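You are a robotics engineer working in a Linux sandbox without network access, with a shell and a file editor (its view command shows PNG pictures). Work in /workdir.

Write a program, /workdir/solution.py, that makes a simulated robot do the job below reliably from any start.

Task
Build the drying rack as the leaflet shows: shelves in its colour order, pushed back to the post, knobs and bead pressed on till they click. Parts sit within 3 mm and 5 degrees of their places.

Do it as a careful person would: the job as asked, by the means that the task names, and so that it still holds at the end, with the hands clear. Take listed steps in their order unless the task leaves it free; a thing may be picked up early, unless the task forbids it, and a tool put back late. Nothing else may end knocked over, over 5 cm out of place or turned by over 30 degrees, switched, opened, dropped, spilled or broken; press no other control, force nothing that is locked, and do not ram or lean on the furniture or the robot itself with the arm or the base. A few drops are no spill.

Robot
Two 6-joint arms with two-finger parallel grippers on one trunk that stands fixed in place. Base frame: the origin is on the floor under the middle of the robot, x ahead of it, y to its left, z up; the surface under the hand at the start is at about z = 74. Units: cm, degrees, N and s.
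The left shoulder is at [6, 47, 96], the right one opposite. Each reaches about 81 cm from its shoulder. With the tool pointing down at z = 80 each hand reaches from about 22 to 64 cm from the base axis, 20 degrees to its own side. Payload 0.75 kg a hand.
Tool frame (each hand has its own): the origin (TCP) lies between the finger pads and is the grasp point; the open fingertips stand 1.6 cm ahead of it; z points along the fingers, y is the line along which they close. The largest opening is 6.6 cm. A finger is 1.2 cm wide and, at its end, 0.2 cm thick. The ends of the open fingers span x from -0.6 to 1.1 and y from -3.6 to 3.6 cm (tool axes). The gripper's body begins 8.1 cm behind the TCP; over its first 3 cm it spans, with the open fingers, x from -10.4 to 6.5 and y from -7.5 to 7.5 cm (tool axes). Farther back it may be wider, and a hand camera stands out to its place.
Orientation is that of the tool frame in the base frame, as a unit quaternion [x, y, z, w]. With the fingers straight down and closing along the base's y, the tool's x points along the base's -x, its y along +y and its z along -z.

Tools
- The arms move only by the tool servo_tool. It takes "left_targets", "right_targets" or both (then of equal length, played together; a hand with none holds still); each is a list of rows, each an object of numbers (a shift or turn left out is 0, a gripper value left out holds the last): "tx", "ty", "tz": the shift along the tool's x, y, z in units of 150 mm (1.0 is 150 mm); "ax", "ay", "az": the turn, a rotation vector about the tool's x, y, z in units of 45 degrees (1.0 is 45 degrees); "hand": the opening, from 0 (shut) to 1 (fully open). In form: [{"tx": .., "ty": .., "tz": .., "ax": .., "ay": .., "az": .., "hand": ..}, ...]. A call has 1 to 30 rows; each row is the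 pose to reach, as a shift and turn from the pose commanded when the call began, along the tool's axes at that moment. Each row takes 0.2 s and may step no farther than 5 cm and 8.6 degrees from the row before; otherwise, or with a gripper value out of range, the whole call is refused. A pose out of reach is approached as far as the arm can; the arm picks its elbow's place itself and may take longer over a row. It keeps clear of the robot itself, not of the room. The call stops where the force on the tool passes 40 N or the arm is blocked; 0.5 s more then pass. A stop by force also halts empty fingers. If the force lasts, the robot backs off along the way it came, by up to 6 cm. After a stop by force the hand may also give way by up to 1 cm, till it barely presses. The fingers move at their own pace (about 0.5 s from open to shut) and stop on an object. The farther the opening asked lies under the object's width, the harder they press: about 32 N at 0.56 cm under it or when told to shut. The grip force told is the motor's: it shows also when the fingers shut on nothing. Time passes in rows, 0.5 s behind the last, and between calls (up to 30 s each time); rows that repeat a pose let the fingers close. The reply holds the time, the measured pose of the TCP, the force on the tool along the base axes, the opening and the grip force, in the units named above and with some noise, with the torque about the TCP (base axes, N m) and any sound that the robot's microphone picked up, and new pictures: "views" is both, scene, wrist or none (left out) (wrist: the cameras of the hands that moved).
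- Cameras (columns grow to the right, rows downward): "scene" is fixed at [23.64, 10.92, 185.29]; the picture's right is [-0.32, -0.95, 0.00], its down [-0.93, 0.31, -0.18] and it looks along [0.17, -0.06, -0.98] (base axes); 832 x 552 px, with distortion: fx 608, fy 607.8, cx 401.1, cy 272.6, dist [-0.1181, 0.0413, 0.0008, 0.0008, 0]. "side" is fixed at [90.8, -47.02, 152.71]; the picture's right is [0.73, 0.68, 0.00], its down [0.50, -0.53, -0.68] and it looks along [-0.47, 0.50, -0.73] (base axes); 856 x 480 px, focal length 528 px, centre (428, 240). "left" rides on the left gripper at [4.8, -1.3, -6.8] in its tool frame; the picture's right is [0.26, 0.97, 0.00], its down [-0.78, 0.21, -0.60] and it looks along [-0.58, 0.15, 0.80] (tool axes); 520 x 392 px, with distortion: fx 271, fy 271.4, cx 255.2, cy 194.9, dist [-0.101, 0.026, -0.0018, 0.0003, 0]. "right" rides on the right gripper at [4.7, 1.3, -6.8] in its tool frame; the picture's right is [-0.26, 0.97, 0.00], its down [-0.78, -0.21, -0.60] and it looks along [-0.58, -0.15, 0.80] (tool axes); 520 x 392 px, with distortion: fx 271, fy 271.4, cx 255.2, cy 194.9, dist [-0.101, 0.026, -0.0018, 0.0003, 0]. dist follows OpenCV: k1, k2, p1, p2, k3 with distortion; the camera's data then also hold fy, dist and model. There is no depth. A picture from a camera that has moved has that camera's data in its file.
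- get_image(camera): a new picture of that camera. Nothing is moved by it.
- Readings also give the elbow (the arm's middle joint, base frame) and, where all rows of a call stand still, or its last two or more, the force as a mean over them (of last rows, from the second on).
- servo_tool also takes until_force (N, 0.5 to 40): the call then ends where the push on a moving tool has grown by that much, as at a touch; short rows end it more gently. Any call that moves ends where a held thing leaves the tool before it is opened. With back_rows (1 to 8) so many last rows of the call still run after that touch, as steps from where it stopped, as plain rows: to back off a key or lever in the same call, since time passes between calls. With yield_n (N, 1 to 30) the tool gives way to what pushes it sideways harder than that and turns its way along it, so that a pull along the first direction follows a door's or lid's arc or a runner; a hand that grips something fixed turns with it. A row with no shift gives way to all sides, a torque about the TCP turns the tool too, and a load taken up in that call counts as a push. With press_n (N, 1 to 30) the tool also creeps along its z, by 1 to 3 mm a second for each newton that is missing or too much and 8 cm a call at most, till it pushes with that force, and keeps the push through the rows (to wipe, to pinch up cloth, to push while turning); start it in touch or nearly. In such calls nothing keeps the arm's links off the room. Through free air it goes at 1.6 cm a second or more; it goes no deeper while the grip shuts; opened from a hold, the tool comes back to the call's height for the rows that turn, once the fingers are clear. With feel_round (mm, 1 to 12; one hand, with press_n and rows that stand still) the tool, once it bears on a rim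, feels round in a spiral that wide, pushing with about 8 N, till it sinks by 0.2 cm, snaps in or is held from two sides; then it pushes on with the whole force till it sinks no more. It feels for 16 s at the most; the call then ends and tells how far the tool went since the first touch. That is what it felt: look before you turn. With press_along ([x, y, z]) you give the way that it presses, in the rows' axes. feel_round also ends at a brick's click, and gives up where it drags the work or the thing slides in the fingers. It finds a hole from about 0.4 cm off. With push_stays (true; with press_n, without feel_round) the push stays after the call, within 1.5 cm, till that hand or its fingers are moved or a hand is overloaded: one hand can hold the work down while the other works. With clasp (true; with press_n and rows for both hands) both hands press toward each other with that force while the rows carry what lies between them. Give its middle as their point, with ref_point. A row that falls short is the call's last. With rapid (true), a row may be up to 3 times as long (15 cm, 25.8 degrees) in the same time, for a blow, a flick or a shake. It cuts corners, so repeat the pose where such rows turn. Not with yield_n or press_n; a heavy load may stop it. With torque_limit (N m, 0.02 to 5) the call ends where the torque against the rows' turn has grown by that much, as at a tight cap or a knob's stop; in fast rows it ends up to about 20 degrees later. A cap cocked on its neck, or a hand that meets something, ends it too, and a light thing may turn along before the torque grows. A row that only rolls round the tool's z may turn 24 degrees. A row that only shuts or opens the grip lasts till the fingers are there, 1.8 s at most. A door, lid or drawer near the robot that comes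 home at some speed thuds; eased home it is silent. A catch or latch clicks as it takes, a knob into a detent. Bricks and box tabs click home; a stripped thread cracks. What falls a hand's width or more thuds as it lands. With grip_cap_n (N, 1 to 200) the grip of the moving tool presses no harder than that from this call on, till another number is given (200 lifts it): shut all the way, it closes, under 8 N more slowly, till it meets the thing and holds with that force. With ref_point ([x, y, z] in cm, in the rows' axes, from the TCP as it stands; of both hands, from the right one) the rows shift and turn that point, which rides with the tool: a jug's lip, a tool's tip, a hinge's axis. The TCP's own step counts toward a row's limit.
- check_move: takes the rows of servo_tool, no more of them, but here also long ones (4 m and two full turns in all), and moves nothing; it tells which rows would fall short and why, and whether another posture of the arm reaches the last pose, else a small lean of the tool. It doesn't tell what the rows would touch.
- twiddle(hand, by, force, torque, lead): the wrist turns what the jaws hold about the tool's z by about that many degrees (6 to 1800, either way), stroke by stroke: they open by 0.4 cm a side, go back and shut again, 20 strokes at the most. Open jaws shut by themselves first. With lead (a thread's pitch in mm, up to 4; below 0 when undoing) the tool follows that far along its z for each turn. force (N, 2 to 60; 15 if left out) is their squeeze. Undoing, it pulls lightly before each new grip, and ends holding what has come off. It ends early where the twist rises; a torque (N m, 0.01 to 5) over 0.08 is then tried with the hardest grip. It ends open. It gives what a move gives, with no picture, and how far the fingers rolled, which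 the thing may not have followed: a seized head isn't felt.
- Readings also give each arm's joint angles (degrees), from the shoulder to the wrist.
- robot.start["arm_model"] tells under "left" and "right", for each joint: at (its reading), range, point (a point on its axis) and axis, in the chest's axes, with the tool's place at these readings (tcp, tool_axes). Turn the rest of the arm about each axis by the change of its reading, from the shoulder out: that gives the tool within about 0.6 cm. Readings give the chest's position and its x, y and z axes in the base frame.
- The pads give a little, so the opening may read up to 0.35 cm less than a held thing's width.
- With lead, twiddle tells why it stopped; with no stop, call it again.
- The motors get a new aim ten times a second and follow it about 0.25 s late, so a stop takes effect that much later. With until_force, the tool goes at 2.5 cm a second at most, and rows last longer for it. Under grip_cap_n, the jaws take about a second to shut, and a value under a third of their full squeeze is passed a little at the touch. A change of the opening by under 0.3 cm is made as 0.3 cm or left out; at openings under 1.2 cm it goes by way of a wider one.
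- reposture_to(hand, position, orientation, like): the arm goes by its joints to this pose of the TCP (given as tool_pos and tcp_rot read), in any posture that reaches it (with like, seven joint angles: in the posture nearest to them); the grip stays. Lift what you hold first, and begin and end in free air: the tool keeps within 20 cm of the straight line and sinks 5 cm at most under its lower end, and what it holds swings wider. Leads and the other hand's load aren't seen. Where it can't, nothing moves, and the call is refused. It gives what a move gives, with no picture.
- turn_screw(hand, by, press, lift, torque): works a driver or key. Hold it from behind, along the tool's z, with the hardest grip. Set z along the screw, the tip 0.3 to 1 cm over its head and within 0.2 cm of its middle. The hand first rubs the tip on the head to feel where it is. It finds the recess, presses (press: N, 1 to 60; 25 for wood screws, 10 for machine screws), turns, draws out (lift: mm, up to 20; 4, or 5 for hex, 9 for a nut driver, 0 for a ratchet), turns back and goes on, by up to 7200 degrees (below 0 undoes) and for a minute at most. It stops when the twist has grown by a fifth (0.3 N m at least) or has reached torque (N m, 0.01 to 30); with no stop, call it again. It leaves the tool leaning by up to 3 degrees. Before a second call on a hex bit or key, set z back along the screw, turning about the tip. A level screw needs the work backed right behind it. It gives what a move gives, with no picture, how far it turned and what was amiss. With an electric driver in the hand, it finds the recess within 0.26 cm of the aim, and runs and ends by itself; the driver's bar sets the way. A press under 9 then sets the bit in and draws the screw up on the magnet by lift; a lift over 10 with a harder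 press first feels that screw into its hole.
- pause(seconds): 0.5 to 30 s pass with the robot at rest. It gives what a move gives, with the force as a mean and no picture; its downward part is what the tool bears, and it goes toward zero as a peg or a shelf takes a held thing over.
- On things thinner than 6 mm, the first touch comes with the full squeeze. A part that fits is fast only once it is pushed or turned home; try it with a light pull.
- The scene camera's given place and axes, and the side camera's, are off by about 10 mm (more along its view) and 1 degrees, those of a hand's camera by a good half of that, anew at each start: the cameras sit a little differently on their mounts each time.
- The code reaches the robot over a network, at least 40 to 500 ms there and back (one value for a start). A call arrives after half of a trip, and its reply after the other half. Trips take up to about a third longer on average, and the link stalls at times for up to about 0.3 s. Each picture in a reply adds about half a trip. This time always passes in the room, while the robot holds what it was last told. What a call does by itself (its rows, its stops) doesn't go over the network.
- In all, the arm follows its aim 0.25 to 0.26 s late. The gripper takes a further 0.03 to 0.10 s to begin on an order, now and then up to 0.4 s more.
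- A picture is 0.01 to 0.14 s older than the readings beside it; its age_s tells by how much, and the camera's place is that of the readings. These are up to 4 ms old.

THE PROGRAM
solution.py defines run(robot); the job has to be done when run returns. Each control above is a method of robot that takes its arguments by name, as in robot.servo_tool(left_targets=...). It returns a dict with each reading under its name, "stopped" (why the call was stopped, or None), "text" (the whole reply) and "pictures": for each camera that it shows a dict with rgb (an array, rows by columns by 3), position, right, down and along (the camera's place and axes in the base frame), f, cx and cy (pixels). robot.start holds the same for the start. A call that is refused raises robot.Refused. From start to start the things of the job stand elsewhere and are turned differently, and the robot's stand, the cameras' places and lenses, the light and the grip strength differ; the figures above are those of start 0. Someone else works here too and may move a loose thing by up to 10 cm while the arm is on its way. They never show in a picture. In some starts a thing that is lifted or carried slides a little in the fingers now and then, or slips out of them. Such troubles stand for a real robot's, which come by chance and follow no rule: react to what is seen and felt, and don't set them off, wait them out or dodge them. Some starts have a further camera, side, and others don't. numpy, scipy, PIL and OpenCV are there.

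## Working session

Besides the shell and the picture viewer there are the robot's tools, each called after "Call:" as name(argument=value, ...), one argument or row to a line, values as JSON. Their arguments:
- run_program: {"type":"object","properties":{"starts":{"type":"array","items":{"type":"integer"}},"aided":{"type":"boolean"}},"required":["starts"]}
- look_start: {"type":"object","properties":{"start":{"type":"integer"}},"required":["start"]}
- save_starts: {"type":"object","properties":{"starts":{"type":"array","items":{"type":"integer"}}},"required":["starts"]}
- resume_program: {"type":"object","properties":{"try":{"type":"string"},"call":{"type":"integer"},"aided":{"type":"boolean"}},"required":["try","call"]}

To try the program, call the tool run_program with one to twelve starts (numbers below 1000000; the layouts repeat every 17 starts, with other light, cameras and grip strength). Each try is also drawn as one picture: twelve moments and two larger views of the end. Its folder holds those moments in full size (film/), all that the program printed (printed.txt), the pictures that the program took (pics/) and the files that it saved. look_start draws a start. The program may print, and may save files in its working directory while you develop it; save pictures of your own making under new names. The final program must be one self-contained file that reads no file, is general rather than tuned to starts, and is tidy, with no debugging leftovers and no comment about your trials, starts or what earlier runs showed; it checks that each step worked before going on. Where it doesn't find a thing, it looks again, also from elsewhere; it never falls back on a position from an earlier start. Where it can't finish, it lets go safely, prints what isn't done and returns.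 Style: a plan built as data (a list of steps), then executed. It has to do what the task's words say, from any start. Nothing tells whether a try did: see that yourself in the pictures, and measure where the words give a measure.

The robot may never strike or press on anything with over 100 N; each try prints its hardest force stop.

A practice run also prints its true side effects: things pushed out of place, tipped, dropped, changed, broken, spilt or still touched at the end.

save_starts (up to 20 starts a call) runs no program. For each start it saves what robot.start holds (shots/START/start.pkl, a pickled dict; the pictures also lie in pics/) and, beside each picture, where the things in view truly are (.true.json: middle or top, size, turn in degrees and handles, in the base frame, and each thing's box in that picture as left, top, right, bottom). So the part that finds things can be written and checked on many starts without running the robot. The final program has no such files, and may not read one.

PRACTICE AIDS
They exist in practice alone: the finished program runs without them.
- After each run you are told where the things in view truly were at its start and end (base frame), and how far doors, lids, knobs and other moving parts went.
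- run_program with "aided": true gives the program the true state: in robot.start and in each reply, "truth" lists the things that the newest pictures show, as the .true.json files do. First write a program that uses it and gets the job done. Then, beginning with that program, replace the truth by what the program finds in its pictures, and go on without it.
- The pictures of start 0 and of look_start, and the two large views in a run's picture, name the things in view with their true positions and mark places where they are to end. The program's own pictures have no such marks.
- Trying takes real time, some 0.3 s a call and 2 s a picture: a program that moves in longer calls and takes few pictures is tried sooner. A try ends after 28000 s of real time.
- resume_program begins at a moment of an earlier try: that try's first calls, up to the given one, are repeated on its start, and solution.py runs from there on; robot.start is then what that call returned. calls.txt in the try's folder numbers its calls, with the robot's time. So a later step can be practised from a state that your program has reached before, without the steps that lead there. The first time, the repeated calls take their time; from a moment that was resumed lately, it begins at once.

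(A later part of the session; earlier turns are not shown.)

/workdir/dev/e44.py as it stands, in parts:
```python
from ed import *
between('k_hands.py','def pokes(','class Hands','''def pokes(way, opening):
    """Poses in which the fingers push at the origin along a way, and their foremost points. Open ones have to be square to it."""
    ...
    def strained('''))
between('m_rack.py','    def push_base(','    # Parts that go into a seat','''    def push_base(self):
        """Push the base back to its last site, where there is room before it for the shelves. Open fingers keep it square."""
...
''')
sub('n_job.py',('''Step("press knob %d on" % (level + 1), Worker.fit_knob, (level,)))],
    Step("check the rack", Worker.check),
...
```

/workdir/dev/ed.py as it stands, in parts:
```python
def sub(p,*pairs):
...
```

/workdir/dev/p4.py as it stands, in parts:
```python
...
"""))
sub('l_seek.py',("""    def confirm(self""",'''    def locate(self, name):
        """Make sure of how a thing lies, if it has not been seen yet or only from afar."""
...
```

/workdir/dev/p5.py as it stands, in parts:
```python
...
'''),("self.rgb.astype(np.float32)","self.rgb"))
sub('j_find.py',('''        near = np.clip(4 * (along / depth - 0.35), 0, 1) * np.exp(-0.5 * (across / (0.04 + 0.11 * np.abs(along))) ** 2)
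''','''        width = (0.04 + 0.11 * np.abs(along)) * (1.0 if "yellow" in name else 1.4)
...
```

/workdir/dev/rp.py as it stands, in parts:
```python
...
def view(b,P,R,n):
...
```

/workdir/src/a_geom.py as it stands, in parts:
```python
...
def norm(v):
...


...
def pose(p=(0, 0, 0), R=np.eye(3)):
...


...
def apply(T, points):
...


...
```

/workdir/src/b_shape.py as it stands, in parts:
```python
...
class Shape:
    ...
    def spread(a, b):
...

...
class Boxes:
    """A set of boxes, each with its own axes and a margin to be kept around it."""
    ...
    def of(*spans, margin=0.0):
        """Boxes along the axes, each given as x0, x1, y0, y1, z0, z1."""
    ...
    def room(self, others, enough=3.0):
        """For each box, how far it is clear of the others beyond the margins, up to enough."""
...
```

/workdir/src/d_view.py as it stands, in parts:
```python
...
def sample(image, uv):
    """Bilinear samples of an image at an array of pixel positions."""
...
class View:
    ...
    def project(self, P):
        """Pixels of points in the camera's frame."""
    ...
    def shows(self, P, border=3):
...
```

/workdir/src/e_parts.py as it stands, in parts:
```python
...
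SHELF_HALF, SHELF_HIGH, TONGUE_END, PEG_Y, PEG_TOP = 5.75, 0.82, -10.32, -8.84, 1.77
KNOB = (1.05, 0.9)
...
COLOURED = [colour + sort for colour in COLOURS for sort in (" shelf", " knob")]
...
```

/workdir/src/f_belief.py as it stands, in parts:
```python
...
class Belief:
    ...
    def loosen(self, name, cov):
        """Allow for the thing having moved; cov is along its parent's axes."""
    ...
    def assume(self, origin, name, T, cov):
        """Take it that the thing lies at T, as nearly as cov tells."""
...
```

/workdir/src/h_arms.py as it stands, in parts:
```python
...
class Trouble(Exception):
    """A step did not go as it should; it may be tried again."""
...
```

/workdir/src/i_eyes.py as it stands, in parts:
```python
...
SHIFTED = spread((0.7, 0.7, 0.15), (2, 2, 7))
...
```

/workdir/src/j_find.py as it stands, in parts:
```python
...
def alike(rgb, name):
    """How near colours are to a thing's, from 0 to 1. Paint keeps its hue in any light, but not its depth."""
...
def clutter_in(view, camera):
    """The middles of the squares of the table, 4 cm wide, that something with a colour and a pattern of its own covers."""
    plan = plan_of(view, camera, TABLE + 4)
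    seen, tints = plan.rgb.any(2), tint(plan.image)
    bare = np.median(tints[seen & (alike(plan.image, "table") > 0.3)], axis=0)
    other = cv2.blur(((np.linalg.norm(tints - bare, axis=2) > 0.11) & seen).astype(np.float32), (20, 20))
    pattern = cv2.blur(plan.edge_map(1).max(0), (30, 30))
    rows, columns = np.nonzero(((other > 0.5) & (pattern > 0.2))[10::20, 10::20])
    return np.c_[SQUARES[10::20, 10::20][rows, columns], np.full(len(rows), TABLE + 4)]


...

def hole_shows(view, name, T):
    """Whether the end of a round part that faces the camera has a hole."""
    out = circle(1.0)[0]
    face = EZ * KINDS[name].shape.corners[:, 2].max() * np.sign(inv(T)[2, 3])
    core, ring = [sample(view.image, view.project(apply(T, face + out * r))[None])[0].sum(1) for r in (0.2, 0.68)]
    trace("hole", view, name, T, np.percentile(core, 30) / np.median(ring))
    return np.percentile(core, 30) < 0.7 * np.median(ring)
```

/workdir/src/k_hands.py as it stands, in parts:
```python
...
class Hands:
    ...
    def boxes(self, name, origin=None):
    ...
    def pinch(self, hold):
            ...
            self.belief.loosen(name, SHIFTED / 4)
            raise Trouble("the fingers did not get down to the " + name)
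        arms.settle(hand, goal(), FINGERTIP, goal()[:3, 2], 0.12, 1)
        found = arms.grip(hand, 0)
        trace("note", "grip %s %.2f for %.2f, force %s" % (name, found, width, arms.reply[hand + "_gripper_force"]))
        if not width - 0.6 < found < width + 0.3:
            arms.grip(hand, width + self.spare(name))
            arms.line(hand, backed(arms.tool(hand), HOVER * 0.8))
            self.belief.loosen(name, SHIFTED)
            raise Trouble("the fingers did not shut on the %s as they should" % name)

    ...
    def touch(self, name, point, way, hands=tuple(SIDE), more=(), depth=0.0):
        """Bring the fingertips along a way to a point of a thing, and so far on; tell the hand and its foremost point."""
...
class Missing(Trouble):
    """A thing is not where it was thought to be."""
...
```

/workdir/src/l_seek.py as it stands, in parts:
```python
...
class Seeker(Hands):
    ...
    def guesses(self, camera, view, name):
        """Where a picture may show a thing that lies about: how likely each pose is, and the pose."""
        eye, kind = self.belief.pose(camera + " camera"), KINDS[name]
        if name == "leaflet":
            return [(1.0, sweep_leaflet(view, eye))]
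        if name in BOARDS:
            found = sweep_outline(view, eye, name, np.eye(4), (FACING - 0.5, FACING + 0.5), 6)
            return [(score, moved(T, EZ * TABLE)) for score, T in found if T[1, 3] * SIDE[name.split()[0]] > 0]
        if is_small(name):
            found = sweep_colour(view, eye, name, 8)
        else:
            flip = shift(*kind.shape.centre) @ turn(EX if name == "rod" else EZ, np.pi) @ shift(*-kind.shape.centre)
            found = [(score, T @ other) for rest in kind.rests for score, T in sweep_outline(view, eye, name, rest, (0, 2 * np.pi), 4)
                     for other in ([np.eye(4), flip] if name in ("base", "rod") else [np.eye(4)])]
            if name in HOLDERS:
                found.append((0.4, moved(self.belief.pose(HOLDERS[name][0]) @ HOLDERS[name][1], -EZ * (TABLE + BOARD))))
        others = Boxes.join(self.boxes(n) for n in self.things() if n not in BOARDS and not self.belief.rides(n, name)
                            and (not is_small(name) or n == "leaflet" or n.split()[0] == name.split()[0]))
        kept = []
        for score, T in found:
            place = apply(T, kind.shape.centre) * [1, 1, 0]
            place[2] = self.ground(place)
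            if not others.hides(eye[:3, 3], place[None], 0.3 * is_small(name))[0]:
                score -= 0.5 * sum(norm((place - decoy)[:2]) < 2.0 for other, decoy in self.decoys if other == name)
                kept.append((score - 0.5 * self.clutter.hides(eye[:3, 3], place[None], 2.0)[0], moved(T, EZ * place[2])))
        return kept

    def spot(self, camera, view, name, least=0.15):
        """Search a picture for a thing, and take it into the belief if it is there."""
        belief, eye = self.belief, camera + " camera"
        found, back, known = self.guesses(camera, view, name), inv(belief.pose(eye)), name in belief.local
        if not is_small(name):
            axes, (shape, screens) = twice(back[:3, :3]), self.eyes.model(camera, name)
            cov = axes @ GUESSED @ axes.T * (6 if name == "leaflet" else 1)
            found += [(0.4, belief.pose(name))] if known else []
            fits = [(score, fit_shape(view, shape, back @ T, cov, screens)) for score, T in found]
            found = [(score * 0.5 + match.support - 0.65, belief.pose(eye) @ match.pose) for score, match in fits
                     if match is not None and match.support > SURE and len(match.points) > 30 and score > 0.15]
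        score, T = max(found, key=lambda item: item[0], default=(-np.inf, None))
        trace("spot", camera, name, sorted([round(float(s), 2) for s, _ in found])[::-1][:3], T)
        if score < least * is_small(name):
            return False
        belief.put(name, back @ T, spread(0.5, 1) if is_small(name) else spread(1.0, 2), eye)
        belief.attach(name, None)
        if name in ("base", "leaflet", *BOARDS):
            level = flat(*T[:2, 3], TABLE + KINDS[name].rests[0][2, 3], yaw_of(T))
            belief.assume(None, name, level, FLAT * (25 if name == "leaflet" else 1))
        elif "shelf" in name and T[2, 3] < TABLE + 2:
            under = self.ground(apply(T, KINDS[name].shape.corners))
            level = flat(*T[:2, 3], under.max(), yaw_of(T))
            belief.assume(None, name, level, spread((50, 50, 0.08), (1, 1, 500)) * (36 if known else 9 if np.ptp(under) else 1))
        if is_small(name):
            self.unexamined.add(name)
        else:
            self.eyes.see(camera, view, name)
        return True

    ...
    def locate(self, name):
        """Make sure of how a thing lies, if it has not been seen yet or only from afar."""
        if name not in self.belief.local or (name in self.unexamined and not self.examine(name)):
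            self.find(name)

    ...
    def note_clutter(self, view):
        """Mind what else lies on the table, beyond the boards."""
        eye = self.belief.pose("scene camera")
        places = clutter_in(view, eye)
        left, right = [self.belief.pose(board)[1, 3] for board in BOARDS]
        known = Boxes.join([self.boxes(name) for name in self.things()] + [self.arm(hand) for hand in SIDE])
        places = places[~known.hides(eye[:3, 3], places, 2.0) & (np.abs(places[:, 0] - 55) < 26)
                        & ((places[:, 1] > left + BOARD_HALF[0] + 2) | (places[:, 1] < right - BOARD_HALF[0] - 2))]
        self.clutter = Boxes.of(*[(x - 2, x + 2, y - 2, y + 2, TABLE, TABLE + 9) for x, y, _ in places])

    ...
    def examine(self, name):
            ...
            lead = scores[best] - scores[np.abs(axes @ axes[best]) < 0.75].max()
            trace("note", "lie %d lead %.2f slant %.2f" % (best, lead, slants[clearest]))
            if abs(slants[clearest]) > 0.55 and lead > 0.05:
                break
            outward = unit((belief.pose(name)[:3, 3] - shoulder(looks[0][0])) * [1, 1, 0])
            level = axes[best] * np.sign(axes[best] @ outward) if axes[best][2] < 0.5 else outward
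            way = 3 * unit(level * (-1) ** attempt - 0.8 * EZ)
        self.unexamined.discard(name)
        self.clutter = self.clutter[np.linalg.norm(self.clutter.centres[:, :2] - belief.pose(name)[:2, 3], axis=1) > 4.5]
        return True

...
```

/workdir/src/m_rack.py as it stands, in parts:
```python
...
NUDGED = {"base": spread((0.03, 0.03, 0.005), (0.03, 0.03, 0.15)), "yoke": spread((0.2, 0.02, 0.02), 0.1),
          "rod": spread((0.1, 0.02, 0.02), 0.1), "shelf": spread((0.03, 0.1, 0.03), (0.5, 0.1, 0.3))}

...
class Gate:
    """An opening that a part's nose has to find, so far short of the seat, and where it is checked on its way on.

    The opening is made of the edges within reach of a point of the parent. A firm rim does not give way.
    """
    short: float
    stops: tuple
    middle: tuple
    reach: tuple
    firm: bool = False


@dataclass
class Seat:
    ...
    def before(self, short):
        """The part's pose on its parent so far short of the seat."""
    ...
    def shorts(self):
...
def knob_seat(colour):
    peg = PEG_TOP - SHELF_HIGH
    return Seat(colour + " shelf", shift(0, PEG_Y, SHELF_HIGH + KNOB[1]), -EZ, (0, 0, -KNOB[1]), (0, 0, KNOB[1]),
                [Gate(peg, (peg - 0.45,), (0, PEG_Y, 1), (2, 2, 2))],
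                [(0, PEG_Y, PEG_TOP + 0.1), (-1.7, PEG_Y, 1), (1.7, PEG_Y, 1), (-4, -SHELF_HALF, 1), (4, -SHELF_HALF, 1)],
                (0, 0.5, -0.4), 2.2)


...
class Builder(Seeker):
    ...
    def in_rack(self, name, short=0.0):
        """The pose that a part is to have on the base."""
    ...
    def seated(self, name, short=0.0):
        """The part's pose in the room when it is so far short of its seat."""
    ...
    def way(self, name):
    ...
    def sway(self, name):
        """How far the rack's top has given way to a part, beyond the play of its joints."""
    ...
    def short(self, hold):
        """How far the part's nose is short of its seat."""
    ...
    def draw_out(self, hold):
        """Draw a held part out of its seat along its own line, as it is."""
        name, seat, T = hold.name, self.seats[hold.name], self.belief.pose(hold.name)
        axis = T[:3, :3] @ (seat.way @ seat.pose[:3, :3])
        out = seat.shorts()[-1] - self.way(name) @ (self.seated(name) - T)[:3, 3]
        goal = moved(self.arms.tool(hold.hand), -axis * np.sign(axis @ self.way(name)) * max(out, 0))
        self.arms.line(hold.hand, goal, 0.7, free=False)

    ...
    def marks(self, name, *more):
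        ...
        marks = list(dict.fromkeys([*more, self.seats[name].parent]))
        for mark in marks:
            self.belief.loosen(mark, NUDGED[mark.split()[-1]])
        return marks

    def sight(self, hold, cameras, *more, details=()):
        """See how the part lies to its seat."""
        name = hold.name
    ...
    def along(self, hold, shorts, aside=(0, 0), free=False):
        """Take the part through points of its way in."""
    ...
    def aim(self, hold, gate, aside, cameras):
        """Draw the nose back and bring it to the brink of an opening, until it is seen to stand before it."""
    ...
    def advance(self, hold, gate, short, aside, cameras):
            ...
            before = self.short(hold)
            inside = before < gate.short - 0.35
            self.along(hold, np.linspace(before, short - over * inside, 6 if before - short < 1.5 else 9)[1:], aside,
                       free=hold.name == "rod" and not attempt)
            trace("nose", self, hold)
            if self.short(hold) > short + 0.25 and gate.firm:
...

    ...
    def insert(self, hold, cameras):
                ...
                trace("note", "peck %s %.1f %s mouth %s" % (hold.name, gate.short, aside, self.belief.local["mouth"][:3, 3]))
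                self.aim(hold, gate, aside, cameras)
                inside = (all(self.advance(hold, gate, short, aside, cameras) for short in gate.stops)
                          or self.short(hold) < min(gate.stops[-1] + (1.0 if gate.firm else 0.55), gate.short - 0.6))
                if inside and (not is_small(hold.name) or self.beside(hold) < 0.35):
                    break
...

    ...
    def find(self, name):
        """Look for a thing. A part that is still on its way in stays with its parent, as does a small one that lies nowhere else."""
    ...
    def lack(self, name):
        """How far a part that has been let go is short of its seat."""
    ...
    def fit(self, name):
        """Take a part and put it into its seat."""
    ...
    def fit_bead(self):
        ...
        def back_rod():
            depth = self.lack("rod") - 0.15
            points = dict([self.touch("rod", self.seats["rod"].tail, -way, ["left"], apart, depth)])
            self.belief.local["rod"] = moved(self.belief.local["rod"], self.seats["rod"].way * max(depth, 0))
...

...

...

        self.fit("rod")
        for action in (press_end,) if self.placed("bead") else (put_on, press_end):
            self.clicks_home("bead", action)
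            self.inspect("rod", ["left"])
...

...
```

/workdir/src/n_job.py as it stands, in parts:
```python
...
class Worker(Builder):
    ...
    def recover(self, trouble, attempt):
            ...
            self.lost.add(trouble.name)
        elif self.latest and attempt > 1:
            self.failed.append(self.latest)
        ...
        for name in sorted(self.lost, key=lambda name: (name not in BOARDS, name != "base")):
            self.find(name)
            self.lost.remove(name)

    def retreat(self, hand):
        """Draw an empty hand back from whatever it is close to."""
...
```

```bash
cd /workdir/dev; cat > e45.py <<'E'
from ed import *
sub('m_rack.py',
('''    The opening is made of the edges within reach of a point of the parent. A firm rim does not give way.
''','''    The opening is made of the edges within reach of a point of the parent.
    A firm rim bears pressing; another may give way so far at a touch.
'''),
('''    firm: bool = False
''','''    firm: bool = False
    give: float = 0.0
'''),
('(0, PEG_Y, 1), (2, 2, 2))],','(0, PEG_Y, 1), (2, 2, 2), give=0.35)],'),
('(0, 0, -KNOB[1]), (0, 0, KNOB[1]),','(0, 0, -KNOB[1]), (0, -0.25, KNOB[1]),'),
('''            inside = before < gate.short - 0.35
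            self.along(hold, np.linspace(before, short - over * inside, 6 if before - short < 1.5 else 9)[1:], aside,
                       free=hold.name == "rod" and not attempt)
''','''            aim = short - over * (before < gate.short - 0.35)
            self.along(hold, np.linspace(before, aim, 6 if before - short < 1.5 else 9)[1:], aside, hold.name == "rod" and not attempt)
            for _ in range(0 if gate.firm else 2 if gate.give else 1):
                lag = self.short(hold) - gate.short + gate.give
                if lag > 0.12:
                    aim -= min(lag, 0.6) + 0.1
                    self.along(hold, np.linspace(self.short(hold), aim, 5)[1:], aside)
'''),
('''                self.aim(hold, gate, aside, cameras)
                inside''','''                self.aim(hold, gate, aside, cameras)
                if self.sway(hold.name) > 0.7:
                    raise Missing("base", "has been pushed away")
                inside'''),
('''        out = seat.shorts()[-1] - self.way(name) @ (self.seated(name) - T)[:3, 3]
''','''        homes = self.seated(name), self.belief.pose("base") @ self.in_rack(name)
        out = seat.shorts()[-1] - min(self.way(name) @ (home - T)[:3, 3] for home in homes)
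'''),
('''            self.belief.loosen(mark, NUDGED[mark.split()[-1]])
        return marks
''','''            self.belief.loosen(mark, NUDGED[mark.split()[-1]])
        if name == "bead":
            self.belief.assume("yoke", "rod", self.seats["rod"].before(0.1), spread((0.2, 50, 50), 50))
        return marks
'''),
('"rod": spread((0.1, 0.02, 0.02), 0.1)','"rod": spread((0.1, 0.04, 0.03), 0.2)'),
('''            depth = self.lack("rod") - 0.15
''','''            depth = self.lack("rod") - 0.05
'''),
('''        self.fit("rod")
        for action''','''        self.fit("rod")
        self.eyes.slack["rod"] = spread((0.25, 0.1, 0.2), (0.7, 3, 0.7))
        for action'''),
)
sub('k_hands.py',('''            self.belief.loosen(name, SHIFTED)
            raise Trouble("the fingers did not shut on the %s as they should" % name)''','''            raise Missing(name, "is not between the fingers as it should be")'''))
sub('n_job.py',('        elif self.latest and attempt > 1:','        if self.latest and attempt > 1:'))
sub('j_find.py',('''def hole_shows(''','''def tongue_shows(view, name, T):
    """How well a shelf's tongue shows its colour, from 0 to 1; the rest of it looks alike either way round."""
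    P = apply(T, [[(x, y, SHELF_HIGH) for x in (-1.0, 1.0)] for y in np.arange(-9.5, -6, 1.0)])
    return np.mean(np.minimum(2 * alike(sample(view.image, view.project(P)), name), 1) * view.shows(P))


def hole_shows('''),
('''    rows, columns = np.nonzero(((other > 0.5) & (pattern > 0.2))[10::20, 10::20])
''','''    rows, columns = np.nonzero(((other > 0.5) & (pattern > 0.2))[10::20, 10::20])
'''))
sub('l_seek.py',
('''if name in ("base", "rod") else [np.eye(4)])]''','''if name in ("base", "rod", *COLOURED) else [np.eye(4)])]'''),
('''            found = [(score * 0.5 + match.support - 0.65, belief.pose(eye) @ match.pose) for score, match in fits
''','''            found = [(score * 0.5 + match.support - 0.65 + 0.3 * ("shelf" in name and tongue_shows(view, name, match.pose)),
                      belief.pose(eye) @ match.pose) for score, match in fits
'''),
('''            self.find(name)

    def confirm''','''            self.find(name)
        self.clutter = self.clutter[self.clutter.room(self.boxes(name)) > 1.5]

    def confirm'''),
('''        self.clutter = self.clutter[np.linalg.norm(self.clutter.centres[:, :2] - belief.pose(name)[:2, 3], axis=1) > 4.5]
''',''),
('Make sure of how a thing lies, if it has not been seen yet or only from afar.','Make sure of how a thing lies, if it has not been seen yet or only from afar. It is no clutter itself.'),
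('''        self.clutter = Boxes.of(*[(x''','''        places = places[(np.linalg.norm(places[:, None] - places, axis=2) < 6).sum(1) > 2]
        self.clutter = Boxes.of(*[(x'''))
E
python e45.py; grep -n "class Boxes" -A75 ../src/b_shape.py | sed -n 1,85p; cd ..; W=110 bash dev/lg.sh 044_start94 yoke | head -12;  W=110 bash dev/lg.sh 044_start87 "right panel" XXX | grep -B9 -A2 TROUBLE; grep -h "nose" runs/04[014]*/log.txt | grep -v " see " | awk '{for(i=1;i<=NF;i++) if($i=="lean" && $(i+1)>1.0) printf "%s/%s ", $4,$(i+1)}'
```

```text
152:class Boxes:
153-    """A set of boxes, each with its own axes and a margin to be kept around it."""
154-
155-    def __init__(self, centres, axes, halves, margins):
156-        self.centres, self.axes, self.halves, self.margins = centres, axes, halves, margins
157-
158-    @staticmethod
159-    def of(*spans, margin=0.0):
160-        """Boxes along the axes, each given as x0, x1, y0, y1, z0, z1."""
161-        spans = np.array(spans, float).reshape(-1, 3, 2)
162-        return Boxes(spans.mean(2), np.tile(np.eye(3), (len(spans), 1, 1)),
163-                     np.abs(spans[..., 1] - spans[..., 0]) / 2, np.full(len(spans), margin))
164-
165-    @staticmethod
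166-    def join(sets):
167-        sets = [Boxes.of()] + list(sets)
168-        return Boxes(*[np.concatenate([getattr(s, key) for s in sets])
169-                       for key in ("centres", "axes", "halves", "margins")])
170-
171-    def __getitem__(self, index):
172-        return Boxes(self.centres[index], self.axes[index], self.halves[index], self.margins[index])
173-
174-    def at(self, poses):
175-        """The boxes at one pose, or at each of several poses."""
176-        poses = np.reshape(poses, (-1, 4, 4))
177-        centres = self.centres @ poses[:, :3, :3].transpose(0, 2, 1) + poses[:, None, :3, 3]
178-        axes = poses[:, None, :3, :3] @ self.axes
179-        return Boxes(centres.reshape(-1, 3), axes.reshape(-1, 3, 3),
180-                     np.tile(self.halves, (len(poses), 1)), np.tile(self.margins, len(poses)))
181-
182-    def columns(self, margin):
183-        """Upright boxes that cover these and all that is under them, with a margin."""
184-        level = np.abs(self.axes[:, 2]).argmin(1)
185-        first = self.axes[np.arange(len(level)), :, level]
186-        axes = about(2, np.arctan2(first[:, 1], first[:, 0]))
187-        halves = np.einsum("nij,nj->ni", np.abs(axes.transpose(0, 2, 1) @ self.axes), self.halves)
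188-        return Boxes(self.centres - EZ * 15, axes, halves + EZ * 15, self.margins + margin)
189-
190-    def room(self, others, enough=3.0):
191-        """For each box, how far it is clear of the others beyond the margins, up to enough."""
192-        result = np.full(len(self.centres), enough)
193-        if not len(others.centres) or not len(result):
194-            return result
195-        local = (self.centres[None] - others.centres[:, None]) @ others.axes
196-        far = np.linalg.norm(np.maximum(np.abs(local) - others.halves[:, None], 0), axis=2)
197-        reach = np.linalg.norm(self.halves, axis=1) + self.margins + enough
198-        j, i = np.nonzero(far < reach + others.margins[:, None])
199-        a, b, t = others.halves[j], self.halves[i], local[j, i]
200-        R = others.axes[j].transpose(0, 2, 1) @ self.axes[i]
201-        size = np.abs(R)
202-        faces = np.maximum((np.abs(t) - a - np.einsum("nij,nj->ni", size, b)).max(1, initial=-99),
203-                           (np.abs(np.einsum("ni,nij->nj", t, R)) - b
204-                            - np.einsum("ni,nij->nj", a, size)).max(1, initial=-99))
205-        p, q = [1, 2, 0], [2, 0, 1]
206-        edges = (np.abs(t[:, q, None] * R[:, p] - t[:, p, None] * R[:, q])
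207-                 - a[:, p, None] * size[:, q] - a[:, q, None] * size[:, p]
208-                 - b[:, None, p] * size[:, :, q] - b[:, None, q] * size[:, :, p])
209-        sine = np.sqrt(np.maximum(1 - R * R, 1e-9))
210-        edges = np.where(sine > 0.02, edges / sine, -99).max((1, 2), initial=-99)
211-        np.minimum.at(result, i, np.maximum(faces, edges) - self.margins[i] - others.margins[j])
212-        return result
213-
214-    def hides(self, eye, points, margin=0.0):
215-        """Which of the points lie behind a box as seen from the eye."""
216-        start = (eye - self.centres)[:, None] @ self.axes
217-        way = (points - eye) @ self.axes
218-        way = np.where(np.abs(way) < 1e-9, 1e-9, way)
219-        ends = np.array([(side * (self.halves[:, None] + margin) - start) / way for side in (-1, 1)])
220-        return (np.maximum(ends.min(0).max(2), 0) < np.minimum(ends.max(0).min(2), 1)).any(0)
 155 247.3 note choice yoke right cost 1.1 grip 48 stops 2
 160 255.8 miss take [0.09 -0. 0.05]
 161 257.3 note grip yoke 5.09 for 5.20 force 32.8
 162 259.4 ! servo_tool stopped in row 6 right hand: the held thing left the tool; the commanded pose is now t
 162 259.4 TROUBLE the move was hindered: stopped in row 6 right hand: the held thing left the tool; the comma
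 173 275.6 spot scene yoke [0.72 0.48 0.42] [52.94 -29.91 75.1] 
 175 279.6 note choice yoke right cost 1.1 grip 48 stops 2
 180 288.3 miss take [-0.04 -0.01 -0.04]
 181 289.8 note grip yoke 5.09 for 5.20 force 32.5
 187 299.7 nose 7.40 [-0.03 0.03 0.] [0.51 -1.2 -0.19] [1.9 0.8 3.8] lean 0.00
 187 299.7 note peck yoke 4.9 [0. 0.] mouth [0.01 0.02 0.02]
 190 302.6 nose 5.15 [0.19 0.13 0.] [-0.18 -0.95 -0.26] [11.2 9.6 1.4] lean 0.00
 105 178.2 nose 2.29 [0.06 0.13 -0.] [-0.13 -0.23 -0.2] [3.0 4.6 1.8] lean 0.00
 106 181.1 nose 1.62 [-0.27 0.02 -0.] [0.48 0.16 0.46] [4.9 9.9 13.0] lean 0.00
 107 181.1 see right base sup 0.69 n 603 far 22 sur 0 [-0.02 0. 0. -0.04 0.04 0.]
 107 181.1 see right right panel sup 0.49 n 354 far 10 sur 35 [0.4 0.1 -0.05 -0.21 1.11 1.24]
 107 181.1 see right nose sup 0.62 n 19 far 27 sur 50 [-0.35 0.09 0.07 -0.16 -0.72 0.41]
 108 181.1 see left base sup 0.71 n 552 far 24 sur 0 [0.02 0.01 0. 0.06 0.19 -0.13]
 108 181.1 see left right panel sup 0.58 n 443 far 27 sur 33 [-0.23 0.32 0.08 -0.86 -0.44 -0.81]
 108 181.1 see left nose sup 0.46 n 67 far 31 sur 3 [-0.14 0.01 -0.06 -0.19 -0.39 -0.29]
 108 181.1 nose 1.55 [-0.2 -0.32 -0.] [-0.5 0.07 0.39] [4.9 9.9 13.0] lean 0.00
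 108 181.1 TROUBLE the right panel cannot be seen in the fingers
 112 185.5 see right right panel sup 0.54 n 343 far 10 sur 0 [0.29 0.18 -0.26 -0.2 0.84 0.58]
 115 189.7 see right base sup 0.75 n 597 far 23 sur 0 [0.04 0.02 -0.04 -0.07 0.01 0.05]
13.61/1.32 1.36/1.21 1.38/1.17 1.05/1.17 1.33/1.44 1.33/1.33 2.69/1.01 2.64/1.04 13.53/1.02 13.60/1.35 2.54/1.13 2.48/1.15 1.47/1.08 2.13/1.19 2.14/1.40 1.22/1.40 1.29/1.40 1.63/1.40 2.11/1.52 1.25/1.52 1.29/1.52 1.85/1.79 2.66/2.34 1.57/2.34 1.76/2.21 2.29/2.36 2.21/2.21 2.61/2.54 2.62/2.80 1.51/2.80 2.27/3.02 1.29/1.03 
```

```bash
cd /workdir; ls; wc -l src/*.py; cat dev/e45.py | head -300
```

```text
dev
pics
runs
shots
sol_041.py
solution.py
src
src_bak1
src_bak2
src_bak3
src_bak4
src_bak_033
src_bak_034
src_bak_036
src_bak_039
src_bak_040
src_bak_041
src_bak_044
start0
v
     9 src/_head.py
   180 src/a_geom.py
   220 src/b_shape.py
    57 src/c_hand.py
   241 src/d_view.py
   178 src/e_parts.py
   155 src/f_belief.py
   125 src/g_space.py
   225 src/h_arms.py
   136 src/i_eyes.py
   160 src/j_find.py
   438 src/k_hands.py
   240 src/l_seek.py
   785 src/m_rack.py
   116 src/n_job.py
  3265 total
from ed import *
sub('m_rack.py',
('''    The opening is made of the edges within reach of a point of the parent. A firm rim does not give way.
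''','''    The opening is made of the edges within reach of a point of the parent.
    A firm rim bears pressing; another may give way so far at a touch.
'''),
('''    firm: bool = False
''','''    firm: bool = False
    give: float = 0.0
'''),
('(0, PEG_Y, 1), (2, 2, 2))],','(0, PEG_Y, 1), (2, 2, 2), give=0.35)],'),
('(0, 0, -KNOB[1]), (0, 0, KNOB[1]),','(0, 0, -KNOB[1]), (0, -0.25, KNOB[1]),'),
('''            inside = before < gate.short - 0.35
            self.along(hold, np.linspace(before, short - over * inside, 6 if before - short < 1.5 else 9)[1:], aside,
                       free=hold.name == "rod" and not attempt)
''','''            aim = short - over * (before < gate.short - 0.35)
            self.along(hold, np.linspace(before, aim, 6 if before - short < 1.5 else 9)[1:], aside, hold.name == "rod" and not attempt)
            for _ in range(0 if gate.firm else 2 if gate.give else 1):
                lag = self.short(hold) - gate.short + gate.give
                if lag > 0.12:
                    aim -= min(lag, 0.6) + 0.1
                    self.along(hold, np.linspace(self.short(hold), aim, 5)[1:], aside)
'''),
('''                self.aim(hold, gate, aside, cameras)
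                inside''','''                self.aim(hold, gate, aside, cameras)
                if self.sway(hold.name) > 0.7:
                    raise Missing("base", "has been pushed away")
                inside'''),
('''        out = seat.shorts()[-1] - self.way(name) @ (self.seated(name) - T)[:3, 3]
''','''        homes = self.seated(name), self.belief.pose("base") @ self.in_rack(name)
        out = seat.shorts()[-1] - min(self.way(name) @ (home - T)[:3, 3] for home in homes)
'''),
('''            self.belief.loosen(mark, NUDGED[mark.split()[-1]])
        return marks
''','''            self.belief.loosen(mark, NUDGED[mark.split()[-1]])
        if name == "bead":
            self.belief.assume("yoke", "rod", self.seats["rod"].before(0.1), spread((0.2, 50, 50), 50))
        return marks
'''),
('"rod": spread((0.1, 0.02, 0.02), 0.1)','"rod": spread((0.1, 0.04, 0.03), 0.2)'),
('''            depth = self.lack("rod") - 0.15
''','''            depth = self.lack("rod") - 0.05
'''),
('''        self.fit("rod")
        for action''','''        self.fit("rod")
        self.eyes.slack["rod"] = spread((0.25, 0.1, 0.2), (0.7, 3, 0.7))
        for action'''),
)
sub('k_hands.py',('''            self.belief.loosen(name, SHIFTED)
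            raise Trouble("the fingers did not shut on the %s as they should" % name)''','''            raise Missing(name, "is not between the fingers as it should be")'''))
sub('n_job.py',('        elif self.latest and attempt > 1:','        if self.latest and attempt > 1:'))
sub('j_find.py',('''def hole_shows(''','''def tongue_shows(view, name, T):
    """How well a shelf's tongue shows its colour, from 0 to 1; the rest of it looks alike either way round."""
    P = apply(T, [[(x, y, SHELF_HIGH) for x in (-1.0, 1.0)] for y in np.arange(-9.5, -6, 1.0)])
    return np.mean(np.minimum(2 * alike(sample(view.image, view.project(P)), name), 1) * view.shows(P))


def hole_shows('''),
('''    rows, columns = np.nonzero(((other > 0.5) & (pattern > 0.2))[10::20, 10::20])
''','''    rows, columns = np.nonzero(((other > 0.5) & (pattern > 0.2))[10::20, 10::20])
'''))
sub('l_seek.py',
('''if name in ("base", "rod") else [np.eye(4)])]''','''if name in ("base", "rod", *COLOURED) else [np.eye(4)])]'''),
('''            found = [(score * 0.5 + match.support - 0.65, belief.pose(eye) @ match.pose) for score, match in fits
''','''            found = [(score * 0.5 + match.support - 0.65 + 0.3 * ("shelf" in name and tongue_shows(view, name, match.pose)),
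                      belief.pose(eye) @ match.pose) for score, match in fits
'''),
('''            self.find(name)

    def confirm''','''            self.find(name)
        self.clutter = self.clutter[self.clutter.room(self.boxes(name)) > 1.5]

    def confirm'''),
('''        self.clutter = self.clutter[np.linalg.norm(self.clutter.centres[:, :2] - belief.pose(name)[:2, 3], axis=1) > 4.5]
''',''),
('Make sure of how a thing lies, if it has not been seen yet or only from afar.','Make sure of how a thing lies, if it has not been seen yet or only from afar. It is no clutter itself.'),
('''        self.clutter = Boxes.of(*[(x''','''        places = places[(np.linalg.norm(places[:, None] - places, axis=2) < 6).sum(1) > 2]
        self.clutter = Boxes.of(*[(x'''))
```

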